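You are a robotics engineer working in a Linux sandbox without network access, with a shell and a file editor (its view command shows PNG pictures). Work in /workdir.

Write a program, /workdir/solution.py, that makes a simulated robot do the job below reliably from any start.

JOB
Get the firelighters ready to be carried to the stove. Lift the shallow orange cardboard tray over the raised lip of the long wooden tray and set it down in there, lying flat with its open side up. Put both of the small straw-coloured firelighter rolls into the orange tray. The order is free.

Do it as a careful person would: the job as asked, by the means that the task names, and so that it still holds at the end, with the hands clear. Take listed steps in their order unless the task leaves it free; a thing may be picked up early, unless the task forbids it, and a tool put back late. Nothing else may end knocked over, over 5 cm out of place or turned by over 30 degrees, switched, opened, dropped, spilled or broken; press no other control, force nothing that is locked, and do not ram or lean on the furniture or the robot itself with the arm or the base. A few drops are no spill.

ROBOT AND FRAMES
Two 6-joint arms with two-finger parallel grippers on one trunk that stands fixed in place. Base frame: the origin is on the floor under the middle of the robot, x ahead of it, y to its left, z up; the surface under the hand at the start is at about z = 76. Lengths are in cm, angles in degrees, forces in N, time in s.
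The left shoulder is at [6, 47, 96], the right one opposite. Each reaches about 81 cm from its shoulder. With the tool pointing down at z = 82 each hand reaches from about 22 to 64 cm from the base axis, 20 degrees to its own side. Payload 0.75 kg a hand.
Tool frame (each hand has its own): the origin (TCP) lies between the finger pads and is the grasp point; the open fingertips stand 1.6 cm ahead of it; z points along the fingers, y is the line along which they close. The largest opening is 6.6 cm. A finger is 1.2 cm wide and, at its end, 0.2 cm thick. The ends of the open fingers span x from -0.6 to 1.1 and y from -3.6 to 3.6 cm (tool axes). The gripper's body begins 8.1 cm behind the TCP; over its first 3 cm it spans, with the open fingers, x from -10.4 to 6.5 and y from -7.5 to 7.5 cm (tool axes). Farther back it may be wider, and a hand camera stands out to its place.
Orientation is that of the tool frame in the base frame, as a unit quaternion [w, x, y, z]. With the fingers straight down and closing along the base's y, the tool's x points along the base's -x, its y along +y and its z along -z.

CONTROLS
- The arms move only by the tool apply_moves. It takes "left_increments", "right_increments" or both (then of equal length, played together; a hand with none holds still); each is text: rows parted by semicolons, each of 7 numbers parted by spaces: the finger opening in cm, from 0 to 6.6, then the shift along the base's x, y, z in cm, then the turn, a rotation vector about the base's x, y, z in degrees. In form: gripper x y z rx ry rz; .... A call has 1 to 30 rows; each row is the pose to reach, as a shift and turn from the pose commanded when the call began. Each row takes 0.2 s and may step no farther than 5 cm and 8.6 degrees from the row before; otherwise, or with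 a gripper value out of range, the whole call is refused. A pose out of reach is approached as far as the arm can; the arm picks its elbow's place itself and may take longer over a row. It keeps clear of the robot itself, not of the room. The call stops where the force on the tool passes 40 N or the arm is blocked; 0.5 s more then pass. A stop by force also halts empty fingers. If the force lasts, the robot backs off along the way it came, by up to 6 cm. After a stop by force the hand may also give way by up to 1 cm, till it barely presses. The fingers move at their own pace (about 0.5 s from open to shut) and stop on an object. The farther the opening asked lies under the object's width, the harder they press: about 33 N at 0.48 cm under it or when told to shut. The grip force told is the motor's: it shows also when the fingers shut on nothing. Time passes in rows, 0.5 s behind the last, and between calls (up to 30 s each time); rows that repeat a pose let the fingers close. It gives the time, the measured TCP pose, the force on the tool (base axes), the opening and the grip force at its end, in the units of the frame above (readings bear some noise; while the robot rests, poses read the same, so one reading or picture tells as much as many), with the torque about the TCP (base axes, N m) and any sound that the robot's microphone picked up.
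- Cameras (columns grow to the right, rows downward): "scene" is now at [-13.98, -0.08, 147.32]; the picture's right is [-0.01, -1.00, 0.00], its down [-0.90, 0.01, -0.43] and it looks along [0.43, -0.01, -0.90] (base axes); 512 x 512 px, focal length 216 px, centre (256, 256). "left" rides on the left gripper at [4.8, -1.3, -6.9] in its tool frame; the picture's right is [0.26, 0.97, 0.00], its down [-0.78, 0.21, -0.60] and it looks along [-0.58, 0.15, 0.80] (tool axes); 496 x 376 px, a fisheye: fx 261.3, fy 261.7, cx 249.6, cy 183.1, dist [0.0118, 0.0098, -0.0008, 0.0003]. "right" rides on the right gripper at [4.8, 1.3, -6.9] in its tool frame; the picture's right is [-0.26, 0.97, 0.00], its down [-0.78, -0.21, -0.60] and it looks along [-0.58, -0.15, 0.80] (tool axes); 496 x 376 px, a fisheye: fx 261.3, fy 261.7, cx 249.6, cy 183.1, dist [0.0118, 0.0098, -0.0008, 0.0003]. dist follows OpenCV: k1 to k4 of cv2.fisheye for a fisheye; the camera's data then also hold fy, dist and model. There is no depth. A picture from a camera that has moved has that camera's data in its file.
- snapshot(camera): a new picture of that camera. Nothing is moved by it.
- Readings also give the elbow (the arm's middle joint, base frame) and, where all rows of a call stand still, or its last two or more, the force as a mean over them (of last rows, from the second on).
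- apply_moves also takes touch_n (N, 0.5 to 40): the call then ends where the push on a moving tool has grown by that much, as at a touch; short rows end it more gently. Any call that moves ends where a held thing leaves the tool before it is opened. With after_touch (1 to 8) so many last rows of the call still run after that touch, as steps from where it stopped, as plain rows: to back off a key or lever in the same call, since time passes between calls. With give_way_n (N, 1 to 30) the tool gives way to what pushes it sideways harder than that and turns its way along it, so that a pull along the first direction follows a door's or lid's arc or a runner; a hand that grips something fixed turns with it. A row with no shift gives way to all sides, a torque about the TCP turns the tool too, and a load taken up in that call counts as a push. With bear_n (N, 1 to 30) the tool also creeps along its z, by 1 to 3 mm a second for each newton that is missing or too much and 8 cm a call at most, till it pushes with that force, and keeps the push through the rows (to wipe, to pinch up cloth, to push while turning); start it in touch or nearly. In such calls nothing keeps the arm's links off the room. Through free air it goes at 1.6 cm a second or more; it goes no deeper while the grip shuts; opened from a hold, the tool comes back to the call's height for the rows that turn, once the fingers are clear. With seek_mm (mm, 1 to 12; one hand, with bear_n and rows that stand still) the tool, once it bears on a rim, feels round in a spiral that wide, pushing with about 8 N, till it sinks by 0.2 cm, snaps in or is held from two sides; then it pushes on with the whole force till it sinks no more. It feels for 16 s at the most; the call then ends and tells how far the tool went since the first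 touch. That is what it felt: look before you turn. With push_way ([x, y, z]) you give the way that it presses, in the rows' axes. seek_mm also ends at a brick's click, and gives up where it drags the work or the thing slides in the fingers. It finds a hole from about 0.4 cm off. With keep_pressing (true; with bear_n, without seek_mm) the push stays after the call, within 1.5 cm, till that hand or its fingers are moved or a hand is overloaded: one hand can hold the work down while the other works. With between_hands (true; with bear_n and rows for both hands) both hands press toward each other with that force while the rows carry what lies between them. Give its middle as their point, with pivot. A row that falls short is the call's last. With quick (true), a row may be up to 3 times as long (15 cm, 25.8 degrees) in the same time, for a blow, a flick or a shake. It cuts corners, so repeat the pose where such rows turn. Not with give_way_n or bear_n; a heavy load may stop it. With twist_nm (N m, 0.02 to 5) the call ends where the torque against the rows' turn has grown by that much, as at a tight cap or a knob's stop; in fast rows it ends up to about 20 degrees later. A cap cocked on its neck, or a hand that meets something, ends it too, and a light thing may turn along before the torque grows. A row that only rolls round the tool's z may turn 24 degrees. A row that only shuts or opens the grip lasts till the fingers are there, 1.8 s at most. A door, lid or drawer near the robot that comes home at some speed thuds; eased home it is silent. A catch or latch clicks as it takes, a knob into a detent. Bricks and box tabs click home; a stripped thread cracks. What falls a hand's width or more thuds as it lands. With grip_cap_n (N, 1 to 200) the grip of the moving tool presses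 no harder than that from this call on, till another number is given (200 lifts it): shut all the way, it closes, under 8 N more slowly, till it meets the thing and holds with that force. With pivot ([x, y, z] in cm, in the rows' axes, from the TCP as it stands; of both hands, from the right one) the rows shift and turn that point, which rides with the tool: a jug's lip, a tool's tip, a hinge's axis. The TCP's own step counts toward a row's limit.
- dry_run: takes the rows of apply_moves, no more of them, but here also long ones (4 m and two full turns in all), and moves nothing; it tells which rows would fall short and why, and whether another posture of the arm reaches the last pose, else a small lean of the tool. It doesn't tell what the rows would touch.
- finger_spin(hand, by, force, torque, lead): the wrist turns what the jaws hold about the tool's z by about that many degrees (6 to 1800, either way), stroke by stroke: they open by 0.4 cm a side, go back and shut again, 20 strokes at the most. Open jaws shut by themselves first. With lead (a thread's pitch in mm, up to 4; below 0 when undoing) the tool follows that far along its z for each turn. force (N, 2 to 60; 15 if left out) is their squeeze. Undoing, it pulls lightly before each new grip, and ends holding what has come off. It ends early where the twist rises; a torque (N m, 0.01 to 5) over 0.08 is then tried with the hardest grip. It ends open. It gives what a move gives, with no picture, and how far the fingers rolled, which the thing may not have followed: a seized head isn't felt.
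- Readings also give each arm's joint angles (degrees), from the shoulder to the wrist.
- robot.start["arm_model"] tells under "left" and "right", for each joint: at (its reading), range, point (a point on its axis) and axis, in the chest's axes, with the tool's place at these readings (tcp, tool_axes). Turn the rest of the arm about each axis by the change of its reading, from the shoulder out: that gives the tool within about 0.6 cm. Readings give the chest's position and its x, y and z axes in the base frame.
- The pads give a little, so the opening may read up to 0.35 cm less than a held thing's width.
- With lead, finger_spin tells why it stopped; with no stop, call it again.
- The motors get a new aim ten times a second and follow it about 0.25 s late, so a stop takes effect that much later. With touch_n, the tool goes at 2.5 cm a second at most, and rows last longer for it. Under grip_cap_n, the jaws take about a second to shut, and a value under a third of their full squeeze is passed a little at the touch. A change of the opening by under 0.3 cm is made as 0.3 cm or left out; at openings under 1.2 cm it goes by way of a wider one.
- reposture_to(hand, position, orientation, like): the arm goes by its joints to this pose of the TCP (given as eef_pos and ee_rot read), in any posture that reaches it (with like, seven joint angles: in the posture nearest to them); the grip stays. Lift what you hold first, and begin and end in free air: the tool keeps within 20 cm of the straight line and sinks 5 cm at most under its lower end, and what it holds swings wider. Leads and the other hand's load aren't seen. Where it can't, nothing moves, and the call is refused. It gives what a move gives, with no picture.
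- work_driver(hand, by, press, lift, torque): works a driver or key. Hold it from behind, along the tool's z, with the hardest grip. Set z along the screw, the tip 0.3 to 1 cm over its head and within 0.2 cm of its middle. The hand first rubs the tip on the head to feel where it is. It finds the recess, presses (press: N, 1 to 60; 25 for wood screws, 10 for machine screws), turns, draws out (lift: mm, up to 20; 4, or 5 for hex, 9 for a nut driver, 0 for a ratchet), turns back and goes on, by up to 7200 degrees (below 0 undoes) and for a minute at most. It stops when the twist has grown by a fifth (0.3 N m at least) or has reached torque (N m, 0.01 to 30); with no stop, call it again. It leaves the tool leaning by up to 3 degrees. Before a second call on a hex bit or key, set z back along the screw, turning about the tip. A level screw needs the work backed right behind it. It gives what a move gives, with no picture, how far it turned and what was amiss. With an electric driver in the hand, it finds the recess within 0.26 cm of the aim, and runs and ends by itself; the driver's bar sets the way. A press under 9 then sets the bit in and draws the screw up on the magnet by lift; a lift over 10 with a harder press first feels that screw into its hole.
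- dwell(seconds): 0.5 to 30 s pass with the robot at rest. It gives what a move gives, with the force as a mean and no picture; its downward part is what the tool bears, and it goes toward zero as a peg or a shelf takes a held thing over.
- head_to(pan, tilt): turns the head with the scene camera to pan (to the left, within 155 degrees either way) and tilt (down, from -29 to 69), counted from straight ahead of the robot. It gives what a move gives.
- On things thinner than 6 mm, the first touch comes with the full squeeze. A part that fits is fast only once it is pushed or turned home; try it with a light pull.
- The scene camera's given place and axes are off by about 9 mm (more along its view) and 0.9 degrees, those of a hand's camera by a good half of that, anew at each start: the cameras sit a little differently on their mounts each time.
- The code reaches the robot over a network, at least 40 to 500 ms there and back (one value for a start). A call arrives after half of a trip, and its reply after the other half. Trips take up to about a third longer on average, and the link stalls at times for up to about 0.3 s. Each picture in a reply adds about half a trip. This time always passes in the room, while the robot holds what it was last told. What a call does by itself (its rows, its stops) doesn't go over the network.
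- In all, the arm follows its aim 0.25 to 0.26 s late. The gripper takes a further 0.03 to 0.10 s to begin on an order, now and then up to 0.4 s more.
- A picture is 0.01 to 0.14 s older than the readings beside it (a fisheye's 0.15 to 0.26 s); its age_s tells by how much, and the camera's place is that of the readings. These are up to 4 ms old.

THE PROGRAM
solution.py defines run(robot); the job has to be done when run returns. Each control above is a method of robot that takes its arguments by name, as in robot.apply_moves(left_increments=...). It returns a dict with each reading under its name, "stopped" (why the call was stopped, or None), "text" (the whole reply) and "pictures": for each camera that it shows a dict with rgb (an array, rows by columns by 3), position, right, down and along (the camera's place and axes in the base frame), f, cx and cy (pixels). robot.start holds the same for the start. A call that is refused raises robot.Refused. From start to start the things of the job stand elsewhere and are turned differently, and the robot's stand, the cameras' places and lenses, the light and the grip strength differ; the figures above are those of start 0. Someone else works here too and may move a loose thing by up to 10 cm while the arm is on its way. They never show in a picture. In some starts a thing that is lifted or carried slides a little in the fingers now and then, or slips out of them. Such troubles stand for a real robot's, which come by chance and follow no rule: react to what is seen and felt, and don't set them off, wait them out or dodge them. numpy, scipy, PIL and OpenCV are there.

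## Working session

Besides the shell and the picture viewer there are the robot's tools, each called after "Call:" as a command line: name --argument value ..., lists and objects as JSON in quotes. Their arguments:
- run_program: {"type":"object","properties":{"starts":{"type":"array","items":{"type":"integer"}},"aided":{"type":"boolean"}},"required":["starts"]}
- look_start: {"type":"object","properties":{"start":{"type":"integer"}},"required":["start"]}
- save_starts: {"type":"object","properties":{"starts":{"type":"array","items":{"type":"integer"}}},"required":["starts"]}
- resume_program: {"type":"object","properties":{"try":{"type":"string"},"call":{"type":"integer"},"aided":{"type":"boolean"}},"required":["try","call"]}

Start 0 reads:
time_s: 0.0
left_eef_pos: [32.32, 14.58, 101.82]
left_ee_rot: [-0.003, 0.001, 1.0, 0.004]
left_contact_force: [-1.1, 0.8, -0.8]
left_ft_torque: [-0.05, 0.01, -0.01]
left_finger_gap: 6.61
left_grip_force: 0.0
left_joint angles: [51.0, 12.0, 0.0, 82.4, 0.0, 86.2, 50.8]
left_elbow: [13.59, 37.61, 124.09]
right_eef_pos: [32.48, -14.07, 104.36]
right_ee_rot: [-0.004, -0.001, 1.0, -0.003]
right_contact_force: [0.7, -0.8, 0.2]
right_ft_torque: [-0.05, -0.03, 0.01]
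right_finger_gap: 6.61
right_grip_force: 0.0
right_joint angles: [51.1, 12.8, 0.0, 76.5, 0.1, 91.2, 51.0]
right_elbow: [13.82, -37.3, 123.9]
chest position: [-0.0, -0.01, 95.99]
chest axes: [[1.0, 0.0, 0.0], [0.0, 1.0, 0.0], [0.0, 0.0, 1.0]]
head pan, tilt: [-0.7, 64.3]
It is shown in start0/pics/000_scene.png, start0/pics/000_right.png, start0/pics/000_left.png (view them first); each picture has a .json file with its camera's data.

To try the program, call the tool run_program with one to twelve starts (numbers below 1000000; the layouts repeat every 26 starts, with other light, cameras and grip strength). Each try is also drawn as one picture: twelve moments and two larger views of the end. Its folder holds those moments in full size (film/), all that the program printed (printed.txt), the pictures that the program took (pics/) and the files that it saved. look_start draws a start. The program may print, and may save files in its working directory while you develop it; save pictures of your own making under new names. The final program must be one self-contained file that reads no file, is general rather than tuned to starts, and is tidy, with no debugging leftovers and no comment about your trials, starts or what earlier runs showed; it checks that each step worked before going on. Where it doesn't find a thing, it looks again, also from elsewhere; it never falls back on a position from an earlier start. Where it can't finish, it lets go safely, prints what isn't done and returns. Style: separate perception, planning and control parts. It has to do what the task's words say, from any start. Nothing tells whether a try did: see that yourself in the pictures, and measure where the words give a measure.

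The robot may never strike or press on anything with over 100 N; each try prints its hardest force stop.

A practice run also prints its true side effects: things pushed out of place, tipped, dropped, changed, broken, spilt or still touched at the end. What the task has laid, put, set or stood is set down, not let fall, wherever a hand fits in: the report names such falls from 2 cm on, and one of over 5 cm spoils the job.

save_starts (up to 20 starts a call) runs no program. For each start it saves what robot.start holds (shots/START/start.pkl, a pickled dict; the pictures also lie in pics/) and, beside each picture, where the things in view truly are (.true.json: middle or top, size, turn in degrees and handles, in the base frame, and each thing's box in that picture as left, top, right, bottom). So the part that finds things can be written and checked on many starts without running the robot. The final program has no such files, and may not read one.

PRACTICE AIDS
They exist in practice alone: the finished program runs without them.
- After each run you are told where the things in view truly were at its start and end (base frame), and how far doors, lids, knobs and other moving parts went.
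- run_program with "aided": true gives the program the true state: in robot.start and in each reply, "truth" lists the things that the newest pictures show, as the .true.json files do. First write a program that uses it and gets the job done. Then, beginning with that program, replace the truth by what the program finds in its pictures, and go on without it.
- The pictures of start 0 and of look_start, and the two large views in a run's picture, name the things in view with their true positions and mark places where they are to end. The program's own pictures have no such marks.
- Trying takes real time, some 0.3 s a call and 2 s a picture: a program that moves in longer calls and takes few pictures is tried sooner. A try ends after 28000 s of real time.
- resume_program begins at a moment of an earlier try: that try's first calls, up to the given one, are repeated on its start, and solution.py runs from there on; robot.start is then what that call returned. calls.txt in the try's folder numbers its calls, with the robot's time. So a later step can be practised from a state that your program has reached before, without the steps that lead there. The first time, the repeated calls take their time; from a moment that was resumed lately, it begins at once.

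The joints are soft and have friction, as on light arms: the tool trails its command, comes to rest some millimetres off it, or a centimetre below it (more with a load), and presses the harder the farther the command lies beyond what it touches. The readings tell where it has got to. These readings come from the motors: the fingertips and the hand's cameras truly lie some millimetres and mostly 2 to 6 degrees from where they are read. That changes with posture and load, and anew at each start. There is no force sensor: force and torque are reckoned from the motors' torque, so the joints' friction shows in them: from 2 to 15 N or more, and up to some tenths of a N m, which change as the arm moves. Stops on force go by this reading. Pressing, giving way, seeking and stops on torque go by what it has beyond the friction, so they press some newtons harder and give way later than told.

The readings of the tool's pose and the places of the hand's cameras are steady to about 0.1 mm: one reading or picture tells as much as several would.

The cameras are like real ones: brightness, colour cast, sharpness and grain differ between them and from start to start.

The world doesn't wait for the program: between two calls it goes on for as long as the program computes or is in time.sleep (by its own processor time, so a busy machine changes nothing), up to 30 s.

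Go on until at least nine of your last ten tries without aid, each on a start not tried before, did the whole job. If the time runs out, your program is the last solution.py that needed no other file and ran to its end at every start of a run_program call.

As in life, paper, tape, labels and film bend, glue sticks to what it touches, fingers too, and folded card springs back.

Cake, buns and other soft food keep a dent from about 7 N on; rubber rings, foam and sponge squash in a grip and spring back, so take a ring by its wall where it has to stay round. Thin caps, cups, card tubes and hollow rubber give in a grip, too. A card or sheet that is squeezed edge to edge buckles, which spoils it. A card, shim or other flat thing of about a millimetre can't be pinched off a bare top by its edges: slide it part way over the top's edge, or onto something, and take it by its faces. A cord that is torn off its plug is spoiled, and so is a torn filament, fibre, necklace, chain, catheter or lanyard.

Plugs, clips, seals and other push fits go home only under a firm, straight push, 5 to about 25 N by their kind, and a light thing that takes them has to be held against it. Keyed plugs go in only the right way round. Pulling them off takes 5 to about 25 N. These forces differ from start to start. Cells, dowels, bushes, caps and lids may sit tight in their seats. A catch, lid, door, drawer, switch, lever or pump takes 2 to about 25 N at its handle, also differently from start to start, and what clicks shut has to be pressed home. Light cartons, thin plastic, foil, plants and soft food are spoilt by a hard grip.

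```bash
cd /workdir; ls -laR . | head -50; cat start0/pics/*.json; nproc; python3 -c "import cv2, scipy, numpy; print(cv2.__version__, scipy.__version__, numpy.__version__)"; python3 --version
```

```text
.:
total 16
drwxr-xr-x  4 agent agent 4096 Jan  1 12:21 .
drwxr-xr-x 22 root  root  4096 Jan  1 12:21 ..
drwxr-xr-x  2 agent agent 4096 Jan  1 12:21 pics
drwxr-xr-x  3 agent agent 4096 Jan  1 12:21 start0

./pics:
total 8
drwxr-xr-x 2 agent agent 4096 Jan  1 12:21 .
drwxr-xr-x 4 agent agent 4096 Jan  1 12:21 ..

./start0:
total 12
drwxr-xr-x 3 agent agent 4096 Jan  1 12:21 .
drwxr-xr-x 4 agent agent 4096 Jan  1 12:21 ..
drwxr-xr-x 2 agent agent 4096 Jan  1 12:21 pics

./start0/pics:
total 1048
drwxr-xr-x 2 agent agent   4096 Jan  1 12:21 .
drwxr-xr-x 3 agent agent   4096 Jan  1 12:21 ..
-rw-r--r-- 1 agent agent    271 Jan  1  1970 000_left.json
-rw-r--r-- 1 agent agent 309735 Jan  1  1970 000_left.png
-rw-r--r-- 1 agent agent    275 Jan  1  1970 000_right.json
-rw-r--r-- 1 agent agent 288920 Jan  1  1970 000_right.png
-rw-r--r-- 1 agent agent    197 Jan  1  1970 000_scene.json
-rw-r--r-- 1 agent agent 450519 Jan  1  1970 000_scene.png
{"position": [27.57, 13.28, 108.83], "right": [-0.2557, 0.9667, 0.0091], "down": [0.7795, 0.2005, 0.5934], "along": [0.5718, 0.1588, -0.8048], "f": 261.3, "cx": 249.6, "cy": 183.1, "fy": 261.7, "dist": [0.0118, 0.0098, -0.0008, 0.0003], "model": "fisheye", "age_s": 0.19}{"position": [27.67, -12.94, 111.38], "right": [0.2533, 0.9673, -0.0078], "down": [0.7807, -0.1996, 0.5921], "along": [0.5712, -0.1561, -0.8058], "f": 261.3, "cx": 249.6, "cy": 183.1, "fy": 261.7, "dist": [0.0118, 0.0098, -0.0008, 0.0003], "model": "fisheye", "age_s": 0.204}{"position": [-13.98, -0.08, 147.32], "right": [-0.0118, -0.9999, 0.0], "down": [-0.9009, 0.0106, -0.4339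], "along": [0.4339, -0.0051, -0.901], "f": 216.1, "cx": 256.0, "cy": 256.0, "age_s": 0.027}2
4.12.0 1.16.1 2.3.5
Python 3.13.15
```

View /workdir/start0/pics/000_scene.png

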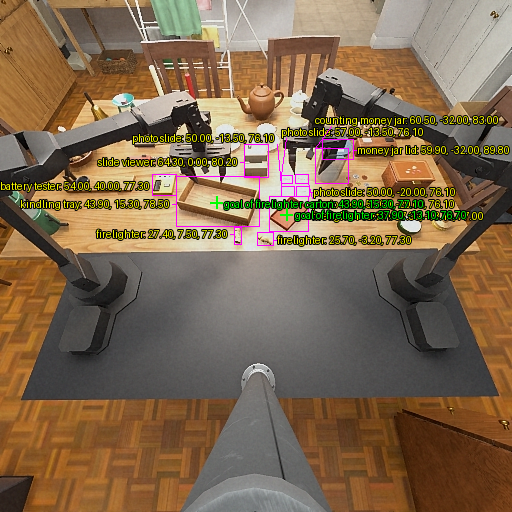

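View /workdir/start0/pics/000_right.png

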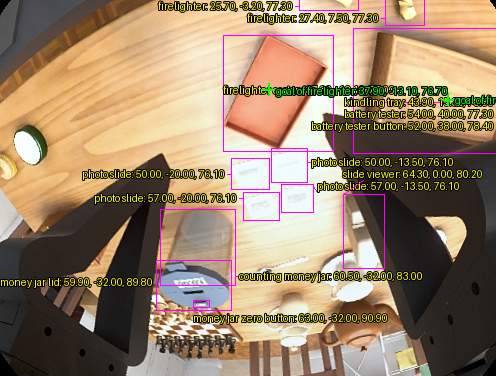

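View /workdir/start0/pics/000_left.png

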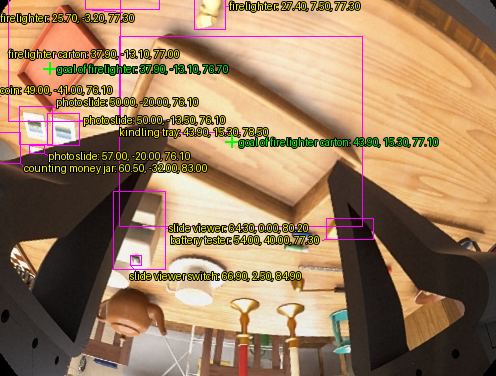

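Call:
save_starts --starts '[0,1,2,3,4,5,6,7,8,9,10,11,12,13,14,15,16,17,18,19]'

```text
shots/0: start.pkl, pics/000_scene.true.json, pics/000_right.true.json, pics/000_left.true.json
shots/1: start.pkl, pics/000_scene.true.json, pics/000_right.true.json, pics/000_left.true.json
shots/2: start.pkl, pics/000_scene.true.json, pics/000_right.true.json, pics/000_left.true.json
shots/3: start.pkl, pics/000_scene.true.json, pics/000_right.true.json, pics/000_left.true.json
shots/4: start.pkl, pics/000_scene.true.json, pics/000_right.true.json, pics/000_left.true.json
shots/5: start.pkl, pics/000_scene.true.json, pics/000_right.true.json, pics/000_left.true.json
shots/6: start.pkl, pics/000_scene.true.json, pics/000_right.true.json, pics/000_left.true.json
shots/7: start.pkl, pics/000_scene.true.json, pics/000_right.true.json, pics/000_left.true.json
shots/8: start.pkl, pics/000_scene.true.json, pics/000_right.true.json, pics/000_left.true.json
shots/9: start.pkl, pics/000_scene.true.json, pics/000_right.true.json, pics/000_left.true.json
shots/10: start.pkl, pics/000_scene.true.json, pics/000_right.true.json, pics/000_left.true.json
shots/11: start.pkl, pics/000_scene.true.json, pics/000_right.true.json, pics/000_left.true.json
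shots/12: start.pkl, pics/000_scene.true.json, pics/000_right.true.json, pics/000_left.true.json
shots/13: start.pkl, pics/000_scene.true.json, pics/000_right.true.json, pics/000_left.true.json
shots/14: start.pkl, pics/000_scene.true.json, pics/000_right.true.json, pics/000_left.true.json
shots/15: start.pkl, pics/000_scene.true.json, pics/000_right.true.json, pics/000_left.true.json
shots/16: start.pkl, pics/000_scene.true.json, pics/000_right.true.json, pics/000_left.true.json
shots/17: start.pkl, pics/000_scene.true.json, pics/000_right.true.json, pics/000_left.true.json
shots/18: start.pkl, pics/000_scene.true.json, pics/000_right.true.json, pics/000_left.true.json
shots/19: start.pkl, pics/000_scene.true.json, pics/000_right.true.json, pics/000_left.true.json
```

```bash
cd /workdir; ls -R shots/0; cat shots/0/pics/000_scene.true.json; echo; python3 -c "
import pickle
d=pickle.load(open('shots/0/start.pkl','rb'))
for k,v in d.items():
    if k=='pictures':
        for c,p in v.items(): print(c,{a:(b if a!='rgb' else b.shape) for a,b in p.items()})
    else: print(k,':',v)
"
```

```text
shots/0:
pics
start.pkl

shots/0/pics:
000_left.json
000_left.png
000_left.true.json
000_right.json
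000_right.png
000_right.true.json
000_scene.json
000_scene.png
000_scene.true.json
{"time_s": 0.0, "things": [{"name": "firelighter carton", "centre": [37.9, -13.1, 77.0], "size": [14.0, 9.0, 2.0], "yaw": 138.0, "tilt": 0, "foot_top_z": [76.0, 78.0], "box": [269, 196, 308, 231]}, {"name": "kindling tray", "centre": [43.9, 15.3, 78.5], "size": [30.0, 15.0, 5.0], "yaw": 73.0, "tilt": 0, "foot_top_z": [76.0, 81.0], "box": [176, 176, 259, 226]}, {"name": "firelighter", "centre": [25.7, -3.2, 77.3], "size": [6.0, 2.4, 2.5], "yaw": -114.0, "tilt": 0, "foot_top_z": [76.0, 78.5], "box": [257, 232, 273, 245]}, {"name": "firelighter", "centre": [27.4, 7.5, 77.3], "size": [6.0, 2.4, 2.5], "yaw": 9.0, "tilt": 0, "foot_top_z": [76.0, 78.5], "box": [234, 227, 241, 244]}, {"name": "photo slide", "centre": [50.0, -13.5, 76.1], "size": [5.0, 5.0, 0.3], "yaw": -90.0, "tilt": 0, "foot_top_z": [76.0, 76.3], "box": [281, 186, 294, 196]}, {"name": "photo slide", "centre": [50.0, -20.0, 76.1], "size": [5.0, 5.0, 0.3], "yaw": -89.0, "tilt": 0, "foot_top_z": [76.0, 76.3], "box": [296, 186, 309, 196]}, {"name": "money jar lid", "centre": [59.9, -32.0, 89.8], "handles": [[53.4, -32.0, 89.8]], "moves": "turns", "axis": [0.0, 1.0, 0.0], "pivot": [66.1, -32.0, 89.6], "now": -0.0, "shut_open": [0.0, 110.0], "box": [322, 139, 353, 159]}, {"name": "photo slide", "centre": [57.0, -13.5, 76.1], "size": [5.0, 5.0, 0.3], "yaw": -92.0, "tilt": 0, "foot_top_z": [76.0, 76.3], "box": [281, 175, 292, 183]}, {"name": "money jar zero button", "centre": [63.0, -32.0, 90.9], "handles": [[63.0, -32.0, 91.1]], "moves": "slides", "axis": [0.0, 0.0, -1.0], "now": -0.0, "shut_open": [0.0, 0.2]}, {"name": "photo slide", "centre": [57.0, -20.0, 76.1], "size": [5.0, 5.0, 0.3], "yaw": -87.0, "tilt": 0, "foot_top_z": [76.0, 76.3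], "box": [295, 174, 308, 183]}, {"name": "battery tester button", "centre": [52.0, 38.0, 78.4], "handles": [[52.0, 38.0, 78.6]], "moves": "slides", "axis": [0.0, 0.0, -1.0], "now": -0.0, "shut_open": [0.0, 0.2]}, {"name": "counting money jar", "centre": [60.5, -32.0, 83.0], "size": [11.2, 12.0, 14.0], "yaw": -90.0, "tilt": 0, "foot_top_z": [76.0, 90.0], "box": [315, 148, 348, 183]}, {"name": "slide viewer switch", "centre": [66.9, 2.5, 84.9], "handles": [[66.0, 2.5, 85.3]], "moves": "turns", "axis": [0.0, -1.0, 0.0], "pivot": [66.8, 2.5, 84.5], "now": -0.0, "shut_open": [0.0, 24.0]}, {"name": "slide viewer", "centre": [64.3, 0.0, 80.2], "size": [10.0, 11.2, 8.5], "yaw": 90.0, "tilt": 0, "foot_top_z": [76.0, 84.5], "box": [244, 144, 268, 177]}, {"name": "coin", "centre": [49.0, -41.0, 76.1], "size": [2.3, 2.3, 0.3], "yaw": -30.0, "tilt": 0, "foot_top_z": [76.0, 76.3]}, {"name": "battery tester", "centre": [54.0, 40.0, 77.3], "size": [8.5, 11.0, 2.7], "yaw": -90.0, "tilt": 0, "foot_top_z": [76.0, 78.7], "box": [152, 174, 176, 195]}]}
stopped : None
text : time_s: 0.0
left_eef_pos: [32.32, 14.58, 101.82]
left_ee_rot: [-0.003, 0.001, 1.0, 0.004]
left_contact_force: [-1.1, 0.8, -0.8]
left_ft_torque: [-0.05, 0.01, -0.01]
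left_finger_gap: 6.61
left_grip_force: 0.0
left_joint angles: [51.0, 12.0, 0.0, 82.4, 0.0, 86.2, 50.8]
left_elbow: [13.59, 37.61, 124.09]
right_eef_pos: [32.48, -14.07, 104.36]
right_ee_rot: [-0.004, -0.001, 1.0, -0.003]
right_contact_force: [0.7, -0.8, 0.2]
right_ft_torque: [-0.05, -0.03, 0.01]
right_finger_gap: 6.61
right_grip_force: 0.0
right_joint angles: [51.1, 12.8, 0.0, 76.5, 0.1, 91.2, 51.0]
right_elbow: [13.82, -37.3, 123.9]
chest position: [-0.0, -0.01, 95.99]
chest axes: [[1.0, 0.0, 0.0], [0.0, 1.0, 0.0], [0.0, 0.0, 1.0]]
head pan, tilt: [-0.7, 64.3]
time_s : 0.0
left_eef_pos : [32.32, 14.58, 101.82]
left_ee_rot : [-0.003, 0.001, 1.0, 0.004]
left_contact_force : [-1.1, 0.8, -0.8]
left_ft_torque : [-0.05, 0.01, -0.01]
left_finger_gap : 6.61
left_grip_force : 0.0
left_joint angles : [51.0, 12.0, 0.0, 82.4, 0.0, 86.2, 50.8]
left_elbow : [13.59, 37.61, 124.09]
right_eef_pos : [32.48, -14.07, 104.36]
right_ee_rot : [-0.004, -0.001, 1.0, -0.003]
right_contact_force : [0.7, -0.8, 0.2]
right_ft_torque : [-0.05, -0.03, 0.01]
right_finger_gap : 6.61
right_grip_force : 0.0
right_joint angles : [51.1, 12.8, 0.0, 76.5, 0.1, 91.2, 51.0]
right_elbow : [13.82, -37.3, 123.9]
chest position : [-0.0, -0.01, 95.99]
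chest axes : [[1.0, 0.0, 0.0], [0.0, 1.0, 0.0], [0.0, 0.0, 1.0]]
head pan, tilt : [-0.7, 64.3]
scene {'position': array([-1.3980e+01, -8.0000e-02,  1.4732e+02]), 'right': array([-0.0118, -0.9999,  0.    ]), 'down': array([-0.9009,  0.0106, -0.4339]), 'along': array([ 0.4339, -0.0051, -0.901 ]), 'f': 216.1, 'cx': 256.0, 'cy': 256.0, 'age_s': 0.027, 'rgb': (512, 512, 3)}
right {'position': array([ 27.67, -12.94, 111.38]), 'right': array([ 0.2533,  0.9673, -0.0078]), 'down': array([ 0.7807, -0.1996,  0.5921]), 'along': array([ 0.5712, -0.1561, -0.8058]), 'f': 261.3, 'cx': 249.6, 'cy': 183.1, 'fy': 261.7, 'dist': array([ 0.0118,  0.0098, -0.0008,  0.0003]), 'model': 'fisheye', 'age_s': 0.204, 'rgb': (376, 496, 3)}
left {'position': array([ 27.57,  13.28, 108.83]), 'right': array([-0.2557,  0.9667,  0.0091]), 'down': array([0.7795, 0.2005, 0.5934]), 'along': array([ 0.5718,  0.1588, -0.8048]), 'f': 261.3, 'cx': 249.6, 'cy': 183.1, 'fy': 261.7, 'dist': array([ 0.0118,  0.0098, -0.0008,  0.0003]), 'model': 'fisheye', 'age_s': 0.19, 'rgb': (376, 496, 3)}
arm_model : {'left': {'at': [50.97, 12.02, 0.0, 82.4, -0.02, 86.19, 50.84], 'range': [[-175.0, 175.0], [-104.0, 70.0], [0.0, 0.0], [2.0, 178.0], [-175.0, 175.0], [-105.0, 126.0], [-175.0, 175.0]], 'point': [[6.0, 47.0, -4.8], [6.0, 47.0, 0.0], [6.0, 47.0, 0.0], [13.6, 37.62, 28.1], [26.16, 22.13, 26.56], [32.44, 14.39, 25.79], [32.37, 14.48, 15.32]], 'axis': [[0.0, 0.0, -1.0], [0.7768, 0.6297, 0.0], [0.0, 0.0, 0.0], [0.7768, 0.6297, 0.0], [-0.6279, 0.7745, 0.077], [0.7768, 0.6297, 0.0004], [0.0063, -0.0084, 0.9999]], 'slides': [False, False, False, False, False, False, False], 'tcp': [32.32, 14.56, 5.82], 'tool_axes': [[-1.0, 0.0014, 0.0055], [0.0015, 1.0, 0.0084], [-0.0055, 0.0084, -1.0]]}, 'right': {'at': [51.13, 12.76, 0.0, 76.5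, 0.13, 91.25, 51.0], 'range': [[-175.0, 175.0], [-104.0, 70.0], [0.0, 0.0], [2.0, 178.0], [-175.0, 175.0], [-105.0, 126.0], [-175.0, 175.0]], 'point': [[6.0, -47.0, -4.81], [6.0, -47.0, 0.0], [6.0, -47.0, 0.0], [13.8, -37.32, 27.94], [26.35, -21.75, 28.2], [32.63, -13.96, 28.33], [32.55, -14.02, 17.85]], 'axis': [[0.0, 0.0, 1.0], [-0.7785, 0.6276, 0.0], [0.0, 0.0, 0.0], [-0.7785, 0.6276, 0.0], [0.6275, 0.7785, 0.0128], [-0.7786, 0.6276, 0.0023], [-0.0074, -0.0055, -1.0]], 'slides': [False, False, False, False, False, False, False], 'tcp': [32.49, -14.07, 8.35], 'tool_axes': [[-1.0, -0.0014, 0.0066], [-0.0014, 1.0, -0.0055], [-0.0066, -0.0055, -1.0]]}}
```

Call:
save_starts --starts '[20,21,22,23,24,25,26,27,28,29,30,31,32,33,34,35,36,37,38,39]'

```text
shots/20: start.pkl, pics/000_scene.true.json, pics/000_right.true.json, pics/000_left.true.json
shots/21: start.pkl, pics/000_scene.true.json, pics/000_right.true.json, pics/000_left.true.json
shots/22: start.pkl, pics/000_scene.true.json, pics/000_right.true.json, pics/000_left.true.json
shots/23: start.pkl, pics/000_scene.true.json, pics/000_right.true.json, pics/000_left.true.json
shots/24: start.pkl, pics/000_scene.true.json, pics/000_right.true.json, pics/000_left.true.json
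shots/25: start.pkl, pics/000_scene.true.json, pics/000_right.true.json, pics/000_left.true.json
shots/26: start.pkl, pics/000_scene.true.json, pics/000_right.true.json, pics/000_left.true.json
shots/27: start.pkl, pics/000_scene.true.json, pics/000_right.true.json, pics/000_left.true.json
shots/28: start.pkl, pics/000_scene.true.json, pics/000_right.true.json, pics/000_left.true.json
shots/29: start.pkl, pics/000_scene.true.json, pics/000_right.true.json, pics/000_left.true.json
shots/30: start.pkl, pics/000_scene.true.json, pics/000_right.true.json, pics/000_left.true.json
shots/31: start.pkl, pics/000_scene.true.json, pics/000_right.true.json, pics/000_left.true.json
shots/32: start.pkl, pics/000_scene.true.json, pics/000_right.true.json, pics/000_left.true.json
shots/33: start.pkl, pics/000_scene.true.json, pics/000_right.true.json, pics/000_left.true.json
shots/34: start.pkl, pics/000_scene.true.json, pics/000_right.true.json, pics/000_left.true.json
shots/35: start.pkl, pics/000_scene.true.json, pics/000_right.true.json, pics/000_left.true.json
shots/36: start.pkl, pics/000_scene.true.json, pics/000_right.true.json, pics/000_left.true.json
shots/37: start.pkl, pics/000_scene.true.json, pics/000_right.true.json, pics/000_left.true.json
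shots/38: start.pkl, pics/000_scene.true.json, pics/000_right.true.json, pics/000_left.true.json
shots/39: start.pkl, pics/000_scene.true.json, pics/000_right.true.json, pics/000_left.true.json
```

```bash
cd /workdir; cat > tab.py <<'E'
import json,pickle,sys,os
for s in sorted(map(int,os.listdir('shots'))):
    d=pickle.load(open(f'shots/{s}/start.pkl','rb'))
    T={}
    th=[]
    for c in ['scene','left','right']:
        for t in json.load(open(f'shots/{s}/pics/000_{c}.true.json'))['things']:
            k=(t['name'],tuple(t['centre']))
            if k not in T: T[k]=t
    out=[]
    oth=[]
    for k,t in T.items():
        if 'firelighter' in t['name'] or 'kindling' in t['name']:
            out.append((t['name'],t['centre'],t['size'],t['yaw']))
        elif 'size' in t: oth.append(f"{t['name']}{t['centre']}")
    print(s,d['left_eef_pos'],d['right_eef_pos'],d['scene']['position'],d['scene']['f'],d['head pan, tilt'],d['chest position'])
    for o in sorted(out): print('    ',o)
    if len(sys.argv)>1: print('      ',oth)
E
python3 tab.py
```

```text
Traceback (most recent call last):
  File "/workdir/tab.py", line 16, in <module>
    print(s,d['left_eef_pos'],d['right_eef_pos'],d['scene']['position'],d['scene']['f'],d['head pan, tilt'],d['chest position'])
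                                                 ~^^^^^^^^^
KeyError: 'scene'
```

```bash
cd /workdir; sed -i "s/d\['scene'\]/d['pictures']['scene']/g" tab.py; python3 tab.py
```

```text
0 [32.32, 14.58, 101.82] [32.48, -14.07, 104.36] [-1.3980e+01 -8.0000e-02  1.4732e+02] 216.1 [-0.7, 64.3] [-0.0, -0.01, 95.99]
     ('firelighter', [25.7, -3.2, 77.3], [6.0, 2.4, 2.5], -114.0)
     ('firelighter', [27.4, 7.5, 77.3], [6.0, 2.4, 2.5], 9.0)
     ('firelighter carton', [37.9, -13.1, 77.0], [14.0, 9.0, 2.0], 138.0)
     ('kindling tray', [43.9, 15.3, 78.5], [30.0, 15.0, 5.0], 73.0)
1 [36.52, 20.34, 102.29] [31.72, -15.79, 105.64] [-12.83   2.35 148.84] 247.5 [16.7, 52.7] [0.0, 0.01, 95.97]
     ('firelighter', [29.5, 9.3, 77.3], [6.0, 2.4, 2.5], -144.0)
     ('firelighter', [31.7, -9.9, 77.3], [6.0, 2.4, 2.5], 110.0)
     ('firelighter carton', [43.0, -5.0, 77.0], [14.0, 9.0, 2.0], -180.0)
     ('kindling tray', [45.0, 17.0, 78.5], [30.0, 15.0, 5.0], 84.0)
2 [27.47, 9.39, 105.69] [31.77, -15.71, 106.52] [-11.77  -1.11 149.95] 236.4 [-7.1, 45.3] [0.0, -0.0, 95.99]
     ('firelighter', [29.7, 2.9, 77.3], [6.0, 2.4, 2.5], -152.0)
     ('firelighter', [36.6, 15.2, 77.3], [6.0, 2.4, 2.5], -89.0)
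     ('firelighter carton', [40.0, -15.2, 77.0], [14.0, 9.0, 2.0], -84.0)
     ('kindling tray', [49.2, 12.3, 78.5], [30.0, 15.0, 5.0], 91.0)
3 [34.42, 8.24, 98.94] [31.87, -15.51, 104.72] [-12.33   1.42 149.19] 244.4 [9.6, 50.3] [-0.02, 0.0, 96.01]
     ('firelighter', [23.8, 11.2, 77.3], [6.0, 2.4, 2.5], 157.0)
     ('firelighter', [30.0, -8.3, 77.3], [6.0, 2.4, 2.5], 113.0)
     ('firelighter carton', [43.0, -15.0, 77.0], [14.0, 9.0, 2.0], -180.0)
     ('kindling tray', [44.1, 7.2, 78.5], [30.0, 15.0, 5.0], -100.0)
4 [27.81, 8.35, 108.25] [31.75, -15.7, 107.22] [-11.94   1.54 149.77] 241.5 [10.0, 46.4] [-0.01, 0.0, 96.0]
     ('firelighter', [27.9, -9.9, 77.3], [6.0, 2.4, 2.5], -176.0)
     ('firelighter', [35.7, 17.4, 77.3], [6.0, 2.4, 2.5], 105.0)
     ('firelighter carton', [44.7, -14.3, 77.0], [14.0, 9.0, 2.0], 177.0)
     ('kindling tray', [48.7, 12.5, 78.5], [30.0, 15.0, 5.0], -90.0)
5 [32.89, 13.26, 105.31] [37.96, -17.57, 99.07] [-12.74   2.21 148.89] 220.0 [15.6, 52.3] [-0.01, -0.01, 96.0]
     ('firelighter', [25.0, -2.4, 77.3], [6.0, 2.4, 2.5], -135.0)
     ('firelighter', [27.2, 7.8, 77.3], [6.0, 2.4, 2.5], 3.0)
     ('firelighter carton', [38.9, -7.5, 77.0], [14.0, 9.0, 2.0], -172.0)
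     ('kindling tray', [50.3, 17.9, 78.5], [30.0, 15.0, 5.0], -4.0)
6 [32.19, 14.76, 105.53] [27.24, -9.89, 108.25] [-12.33   1.65 149.26] 193.2 [11.2, 49.9] [0.01, 0.0, 96.0]
     ('firelighter', [22.9, 2.2, 77.3], [6.0, 2.4, 2.5], 125.0)
     ('firelighter', [30.4, -5.0, 77.3], [6.0, 2.4, 2.5], -162.0)
     ('firelighter carton', [46.8, -10.3, 77.0], [14.0, 9.0, 2.0], 173.0)
     ('kindling tray', [39.0, 16.3, 78.5], [30.0, 15.0, 5.0], -87.0)
7 [26.32, 12.24, 108.5] [31.47, -16.26, 107.54] [-13.3    0.35 147.95] 233.6 [2.7, 59.2] [0.0, -0.01, 96.01]
     ('firelighter', [22.6, -4.7, 77.3], [6.0, 2.4, 2.5], 154.0)
     ('firelighter', [23.8, 10.8, 77.3], [6.0, 2.4, 2.5], 48.0)
     ('firelighter carton', [45.4, -13.2, 77.0], [14.0, 9.0, 2.0], -169.0)
     ('kindling tray', [43.0, 9.0, 78.5], [30.0, 15.0, 5.0], 90.0)
8 [33.0, 12.73, 100.13] [32.14, -14.87, 104.55] [-12.51  -0.71 148.84] 216.7 [-5.0, 52.6] [-0.01, -0.01, 96.0]
     ('firelighter', [26.5, -5.3, 77.3], [6.0, 2.4, 2.5], -172.0)
     ('firelighter', [30.0, 6.1, 77.3], [6.0, 2.4, 2.5], 166.0)
     ('firelighter carton', [40.9, -12.9, 77.0], [14.0, 9.0, 2.0], -79.0)
     ('kindling tray', [53.4, 17.8, 78.5], [30.0, 15.0, 5.0], -169.0)
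9 [33.89, 10.45, 103.33] [36.65, -19.99, 100.25] [-1.148e+01  1.000e-01  1.503e+02] 195.4 [0.6, 43.1] [0.0, 0.01, 95.99]
     ('firelighter', [31.1, -11.4, 77.3], [6.0, 2.4, 2.5], -142.0)
     ('firelighter', [31.1, 5.4, 77.3], [6.0, 2.4, 2.5], -54.0)
     ('firelighter carton', [50.5, -15.6, 77.0], [14.0, 9.0, 2.0], -80.0)
     ('kindling tray', [44.4, 15.8, 78.5], [30.0, 15.0, 5.0], 89.0)
10 [37.22, 19.07, 101.89] [33.7, -10.78, 99.04] [-13.34   1.75 148.1 ] 257.9 [13.4, 58.0] [-0.0, -0.01, 96.01]
     ('firelighter', [28.5, 16.1, 77.3], [6.0, 2.4, 2.5], -115.0)
     ('firelighter', [35.6, 10.1, 77.3], [6.0, 2.4, 2.5], 142.0)
     ('firelighter carton', [39.5, -8.3, 77.0], [14.0, 9.0, 2.0], -30.0)
     ('kindling tray', [49.5, 21.5, 78.5], [30.0, 15.0, 5.0], 87.0)
11 [33.78, 10.72, 99.64] [30.85, -17.4, 109.54] [-11.17  -0.49 150.93] 218.2 [-2.9, 39.3] [-0.02, -0.0, 96.01]
     ('firelighter', [37.2, -10.2, 77.3], [6.0, 2.4, 2.5], 61.0)
     ('firelighter', [40.6, 3.4, 77.3], [6.0, 2.4, 2.5], -136.0)
     ('firelighter carton', [51.2, -17.3, 77.0], [14.0, 9.0, 2.0], -89.0)
     ('kindling tray', [49.6, 20.9, 78.5], [30.0, 15.0, 5.0], 20.0)
12 [31.12, 16.96, 109.2] [38.56, -16.12, 96.56] [-12.39   0.97 149.02] 225.9 [6.7, 51.4] [0.0, -0.01, 96.0]
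     ('firelighter', [37.5, 14.6, 77.3], [6.0, 2.4, 2.5], 2.0)
     ('firelighter', [40.3, 4.5, 77.3], [6.0, 2.4, 2.5], -76.0)
     ('firelighter carton', [45.4, -7.0, 77.0], [14.0, 9.0, 2.0], 169.0)
     ('kindling tray', [53.0, 19.0, 78.5], [30.0, 15.0, 5.0], 90.0)
13 [32.54, 13.92, 103.15] [38.48, -16.35, 96.56] [-13.05   0.27 148.2 ] 216.1 [2.0, 57.3] [-0.01, -0.01, 96.0]
     ('firelighter', [28.0, -9.9, 77.3], [6.0, 2.4, 2.5], 136.0)
     ('firelighter', [33.2, 18.6, 77.3], [6.0, 2.4, 2.5], 85.0)
     ('firelighter carton', [44.0, -18.0, 77.0], [14.0, 9.0, 2.0], -27.0)
     ('kindling tray', [48.0, 14.0, 78.5], [30.0, 15.0, 5.0], 90.0)
14 [33.93, 10.31, 103.37] [37.95, -26.97, 106.44] [-11.83   1.25 149.88] 226.7 [8.1, 45.8] [0.01, -0.0, 96.02]
     ('firelighter', [29.0, 0.4, 77.3], [6.0, 2.4, 2.5], 86.0)
     ('firelighter', [32.3, -10.6, 77.3], [6.0, 2.4, 2.5], 142.0)
     ('firelighter carton', [42.6, -16.1, 77.0], [14.0, 9.0, 2.0], 84.0)
     ('kindling tray', [48.0, 14.0, 78.5], [30.0, 15.0, 5.0], 90.0)
15 [36.87, 19.74, 103.2] [26.33, -12.15, 108.25] [-11.88   0.99 149.74] 229.1 [6.4, 46.6] [0.0, 0.01, 96.01]
     ('firelighter', [29.7, 5.9, 77.3], [6.0, 2.4, 2.5], -26.0)
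     ('firelighter', [30.9, 12.4, 77.3], [6.0, 2.4, 2.5], -143.0)
     ('firelighter carton', [33.9, -12.7, 77.0], [14.0, 9.0, 2.0], 46.0)
     ('kindling tray', [44.5, 17.7, 78.5], [30.0, 15.0, 5.0], -89.0)
16 [26.64, 11.55, 107.77] [32.06, -15.11, 106.75] [-12.91   0.97 148.41] 220.7 [7.1, 55.8] [0.01, 0.0, 96.0]
     ('firelighter', [23.8, 12.0, 77.3], [6.0, 2.4, 2.5], -75.0)
     ('firelighter', [31.8, -3.8, 77.3], [6.0, 2.4, 2.5], -3.0)
     ('firelighter carton', [39.4, -14.9, 77.0], [14.0, 9.0, 2.0], -62.0)
     ('kindling tray', [42.6, 15.0, 78.5], [30.0, 15.0, 5.0], 92.0)
17 [28.22, 6.89, 105.98] [35.77, -21.8, 102.88] [-13.85   1.43 147.57] 211.3 [11.8, 62.2] [0.01, 0.0, 96.0]
     ('firelighter', [27.8, -8.4, 77.3], [6.0, 2.4, 2.5], -144.0)
     ('firelighter', [30.2, 1.8, 77.3], [6.0, 2.4, 2.5], 128.0)
     ('firelighter carton', [46.2, -12.3, 77.0], [14.0, 9.0, 2.0], 91.0)
     ('kindling tray', [48.0, 14.0, 78.5], [30.0, 15.0, 5.0], 90.0)
18 [43.39, 28.26, 98.79] [33.96, -9.99, 102.31] [-1.3120e+01  7.0000e-02  1.4812e+02] 227.3 [0.5, 57.9] [0.01, -0.01, 96.0]
     ('firelighter', [29.9, -1.3, 77.3], [6.0, 2.4, 2.5], -82.0)
     ('firelighter', [34.1, 15.7, 77.3], [6.0, 2.4, 2.5], -70.0)
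     ('firelighter carton', [45.2, -7.2, 77.0], [14.0, 9.0, 2.0], -104.0)
     ('kindling tray', [50.8, 20.9, 78.5], [30.0, 15.0, 5.0], -99.0)
19 [26.48, 11.89, 108.71] [27.32, -9.75, 108.12] [-11.21   0.23 150.82] 208.1 [1.4, 39.9] [0.0, 0.01, 96.0]
     ('firelighter', [41.7, -15.7, 77.3], [6.0, 2.4, 2.5], -179.0)
     ('firelighter', [43.3, 2.2, 77.3], [6.0, 2.4, 2.5], -90.0)
     ('firelighter carton', [55.0, 0.8, 77.0], [14.0, 9.0, 2.0], -40.0)
     ('kindling tray', [46.7, 21.8, 78.5], [30.0, 15.0, 5.0], -177.0)
20 [34.26, 9.22, 104.48] [38.46, -22.9, 102.3] [-13.79  -0.27 147.49] 201.2 [-2.2, 62.9] [0.02, 0.0, 96.01]
     ('firelighter', [28.4, -1.6, 77.3], [6.0, 2.4, 2.5], -126.0)
     ('firelighter', [33.7, -13.0, 77.3], [6.0, 2.4, 2.5], 15.0)
     ('firelighter carton', [46.2, -15.5, 77.0], [14.0, 9.0, 2.0], 84.0)
     ('kindling tray', [45.6, 15.5, 78.5], [30.0, 15.0, 5.0], 13.0)
21 [31.64, 15.97, 105.59] [38.42, -16.5, 96.68] [-13.9    0.81 147.44] 213.6 [6.8, 63.3] [0.02, 0.0, 96.0]
     ('firelighter', [25.5, 3.8, 77.3], [6.0, 2.4, 2.5], 13.0)
     ('firelighter', [30.6, 14.1, 77.3], [6.0, 2.4, 2.5], -97.0)
     ('firelighter carton', [38.8, -10.9, 77.0], [14.0, 9.0, 2.0], -1.0)
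     ('kindling tray', [43.0, 14.0, 78.5], [30.0, 15.0, 5.0], 90.0)
22 [39.62, 21.69, 99.29] [32.74, -13.46, 100.72] [-1.4070e+01  5.0000e-02  1.4725e+02] 201.8 [0.4, 64.9] [-0.0, -0.0, 95.99]
     ('firelighter', [25.8, 9.4, 77.3], [6.0, 2.4, 2.5], 176.0)
     ('firelighter', [35.4, -1.8, 77.3], [6.0, 2.4, 2.5], 13.0)
     ('firelighter carton', [37.2, -11.4, 77.0], [14.0, 9.0, 2.0], -166.0)
     ('kindling tray', [48.5, 17.4, 78.5], [30.0, 15.0, 5.0], 94.0)
23 [33.85, 10.31, 101.46] [36.97, -19.54, 103.54] [-12.08   0.7  149.42] 217.9 [4.7, 48.8] [0.03, -0.0, 96.01]
     ('firelighter', [27.7, -4.4, 77.3], [6.0, 2.4, 2.5], 46.0)
     ('firelighter', [31.1, 10.6, 77.3], [6.0, 2.4, 2.5], -63.0)
     ('firelighter carton', [47.2, -14.6, 77.0], [14.0, 9.0, 2.0], -1.0)
     ('kindling tray', [43.0, 9.0, 78.5], [30.0, 15.0, 5.0], 90.0)
24 [31.47, 16.21, 104.37] [38.55, -16.11, 96.59] [-11.96   0.34 149.55] 238.1 [2.2, 47.9] [0.0, 0.02, 95.98]
     ('firelighter', [40.4, -0.3, 77.3], [6.0, 2.4, 2.5], -72.0)
     ('firelighter', [42.4, 6.9, 77.3], [6.0, 2.4, 2.5], 169.0)
     ('firelighter carton', [47.5, -12.8, 77.0], [14.0, 9.0, 2.0], 75.0)
     ('kindling tray', [49.4, 19.8, 78.5], [30.0, 15.0, 5.0], 175.0)
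25 [34.01, 9.78, 100.6] [44.38, -30.64, 100.47] [-1.345e+01 -6.000e-02  1.478e+02] 246.1 [-0.5, 60.4] [0.01, 0.0, 96.0]
     ('firelighter', [29.1, 0.8, 77.3], [6.0, 2.4, 2.5], 99.0)
     ('firelighter', [29.3, -8.5, 77.3], [6.0, 2.4, 2.5], -97.0)
     ('firelighter carton', [40.8, -14.5, 77.0], [14.0, 9.0, 2.0], -51.0)
     ('kindling tray', [49.1, 12.1, 78.5], [30.0, 15.0, 5.0], -102.0)
26 [26.38, 12.06, 106.91] [36.96, -19.54, 101.7] [-13.4   -0.25 147.86] 236.6 [-2.0, 59.9] [0.01, -0.01, 96.0]
     ('firelighter', [25.7, -3.2, 77.3], [6.0, 2.4, 2.5], -114.0)
     ('firelighter', [27.4, 7.5, 77.3], [6.0, 2.4, 2.5], 9.0)
     ('firelighter carton', [37.9, -13.1, 77.0], [14.0, 9.0, 2.0], 138.0)
     ('kindling tray', [43.9, 15.3, 78.5], [30.0, 15.0, 5.0], 73.0)
27 [32.49, 14.01, 104.1] [32.94, -12.92, 99.31] [-13.06   1.58 148.36] 197.3 [11.7, 56.1] [0.03, -0.01, 95.99]
     ('firelighter', [29.5, 9.3, 77.3], [6.0, 2.4, 2.5], -144.0)
     ('firelighter', [31.7, -9.9, 77.3], [6.0, 2.4, 2.5], 110.0)
     ('firelighter carton', [43.0, -5.0, 77.0], [14.0, 9.0, 2.0], -180.0)
     ('kindling tray', [45.0, 17.0, 78.5], [30.0, 15.0, 5.0], 84.0)
28 [32.77, 13.57, 105.9] [38.09, -17.22, 99.95] [-11.57   1.18 150.3 ] 225.7 [7.3, 43.2] [-0.0, 0.0, 96.0]
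     ('firelighter', [29.7, 2.9, 77.3], [6.0, 2.4, 2.5], -152.0)
     ('firelighter', [36.6, 15.2, 77.3], [6.0, 2.4, 2.5], -89.0)
     ('firelighter carton', [40.0, -15.2, 77.0], [14.0, 9.0, 2.0], -84.0)
     ('kindling tray', [49.2, 12.3, 78.5], [30.0, 15.0, 5.0], 91.0)
29 [34.63, 7.43, 99.68] [39.81, -24.46, 98.8] [-12.75   1.79 148.75] 237.4 [12.7, 53.3] [0.0, -0.02, 95.98]
     ('firelighter', [23.8, 11.2, 77.3], [6.0, 2.4, 2.5], 157.0)
     ('firelighter', [30.0, -8.3, 77.3], [6.0, 2.4, 2.5], 113.0)
     ('firelighter carton', [43.0, -15.0, 77.0], [14.0, 9.0, 2.0], -180.0)
     ('kindling tray', [44.1, 7.2, 78.5], [30.0, 15.0, 5.0], -100.0)
30 [33.91, 10.16, 101.22] [33.02, -12.77, 101.31] [-11.66  -0.63 150.04] 217.5 [-4.0, 44.7] [-0.01, 0.01, 96.01]
     ('firelighter', [27.9, -9.9, 77.3], [6.0, 2.4, 2.5], -176.0)
     ('firelighter', [35.7, 17.4, 77.3], [6.0, 2.4, 2.5], 105.0)
     ('firelighter carton', [44.7, -14.3, 77.0], [14.0, 9.0, 2.0], 177.0)
     ('kindling tray', [48.7, 12.5, 78.5], [30.0, 15.0, 5.0], -90.0)
31 [32.6, 13.88, 106.12] [34.04, -9.59, 98.67] [-12.36   1.92 149.27] 236.1 [13.0, 49.7] [0.01, -0.0, 96.01]
     ('firelighter', [25.0, -2.4, 77.3], [6.0, 2.4, 2.5], -135.0)
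     ('firelighter', [27.2, 7.8, 77.3], [6.0, 2.4, 2.5], 3.0)
     ('firelighter carton', [38.9, -7.5, 77.0], [14.0, 9.0, 2.0], -172.0)
     ('kindling tray', [50.3, 17.9, 78.5], [30.0, 15.0, 5.0], -4.0)
32 [34.17, 9.35, 102.01] [32.4, -14.21, 99.24] [-13.63   1.55 147.79] 243.4 [12.4, 60.5] [-0.01, -0.02, 96.0]
     ('firelighter', [22.9, 2.2, 77.3], [6.0, 2.4, 2.5], 125.0)
     ('firelighter', [30.4, -5.0, 77.3], [6.0, 2.4, 2.5], -162.0)
     ('firelighter carton', [46.8, -10.3, 77.0], [14.0, 9.0, 2.0], 173.0)
     ('kindling tray', [39.0, 16.3, 78.5], [30.0, 15.0, 5.0], -87.0)
33 [33.04, 12.66, 99.24] [32.8, -13.37, 103.26] [-12.3   -1.46 149.23] 197.1 [-9.8, 50.0] [-0.03, -0.02, 96.01]
     ('firelighter', [22.6, -4.7, 77.3], [6.0, 2.4, 2.5], 154.0)
     ('firelighter', [23.8, 10.8, 77.3], [6.0, 2.4, 2.5], 48.0)
     ('firelighter carton', [45.4, -13.2, 77.0], [14.0, 9.0, 2.0], -169.0)
     ('kindling tray', [43.0, 9.0, 78.5], [30.0, 15.0, 5.0], 90.0)
34 [40.06, 11.88, 96.43] [38.51, -16.33, 96.55] [-11.93   1.58 149.8 ] 263.2 [10.2, 46.3] [-0.01, 0.01, 96.0]
     ('firelighter', [26.5, -5.3, 77.3], [6.0, 2.4, 2.5], -172.0)
     ('firelighter', [30.0, 6.1, 77.3], [6.0, 2.4, 2.5], 166.0)
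     ('firelighter carton', [40.9, -12.9, 77.0], [14.0, 9.0, 2.0], -79.0)
     ('kindling tray', [53.4, 17.8, 78.5], [30.0, 15.0, 5.0], -169.0)
35 [34.62, 7.33, 96.47] [34.42, -23.68, 107.33] [-12.29   0.96 149.15] 227.3 [6.5, 50.6] [-0.01, -0.01, 96.0]
     ('firelighter', [31.1, -11.4, 77.3], [6.0, 2.4, 2.5], -142.0)
     ('firelighter', [31.1, 5.4, 77.3], [6.0, 2.4, 2.5], -54.0)
     ('firelighter carton', [50.5, -15.6, 77.0], [14.0, 9.0, 2.0], -80.0)
     ('kindling tray', [44.4, 15.8, 78.5], [30.0, 15.0, 5.0], 89.0)
36 [30.62, 17.85, 109.13] [34.23, -8.86, 100.6] [-12.04   0.38 149.44] 195.5 [2.5, 48.6] [-0.0, -0.01, 96.01]
     ('firelighter', [28.5, 16.1, 77.3], [6.0, 2.4, 2.5], -115.0)
     ('firelighter', [35.6, 10.1, 77.3], [6.0, 2.4, 2.5], 142.0)
     ('firelighter carton', [39.5, -8.3, 77.0], [14.0, 9.0, 2.0], -30.0)
     ('kindling tray', [49.5, 21.5, 78.5], [30.0, 15.0, 5.0], 87.0)
37 [27.77, 8.4, 107.54] [35.13, -22.71, 108.3] [-11.58   1.35 150.31] 239.2 [8.5, 43.0] [-0.01, 0.01, 96.0]
     ('firelighter', [37.2, -10.2, 77.3], [6.0, 2.4, 2.5], 61.0)
     ('firelighter', [40.6, 3.4, 77.3], [6.0, 2.4, 2.5], -136.0)
     ('firelighter carton', [51.2, -17.3, 77.0], [14.0, 9.0, 2.0], -89.0)
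     ('kindling tray', [49.6, 20.9, 78.5], [30.0, 15.0, 5.0], 20.0)
38 [31.68, 15.92, 107.51] [33.74, -10.72, 102.41] [-13.58   1.26 147.78] 216.8 [10.0, 60.5] [0.0, -0.01, 95.99]
     ('firelighter', [37.5, 14.6, 77.3], [6.0, 2.4, 2.5], 2.0)
     ('firelighter', [40.3, 4.5, 77.3], [6.0, 2.4, 2.5], -76.0)
     ('firelighter carton', [45.4, -7.0, 77.0], [14.0, 9.0, 2.0], 169.0)
     ('kindling tray', [53.0, 19.0, 78.5], [30.0, 15.0, 5.0], 90.0)
39 [33.16, 12.43, 103.58] [36.07, -21.26, 100.82] [-12.86   1.05 148.47] 250.4 [7.6, 55.3] [0.01, 0.01, 96.0]
     ('firelighter', [28.0, -9.9, 77.3], [6.0, 2.4, 2.5], 136.0)
     ('firelighter', [33.2, 18.6, 77.3], [6.0, 2.4, 2.5], 85.0)
     ('firelighter carton', [44.0, -18.0, 77.0], [14.0, 9.0, 2.0], -27.0)
     ('kindling tray', [48.0, 14.0, 78.5], [30.0, 15.0, 5.0], 90.0)
```

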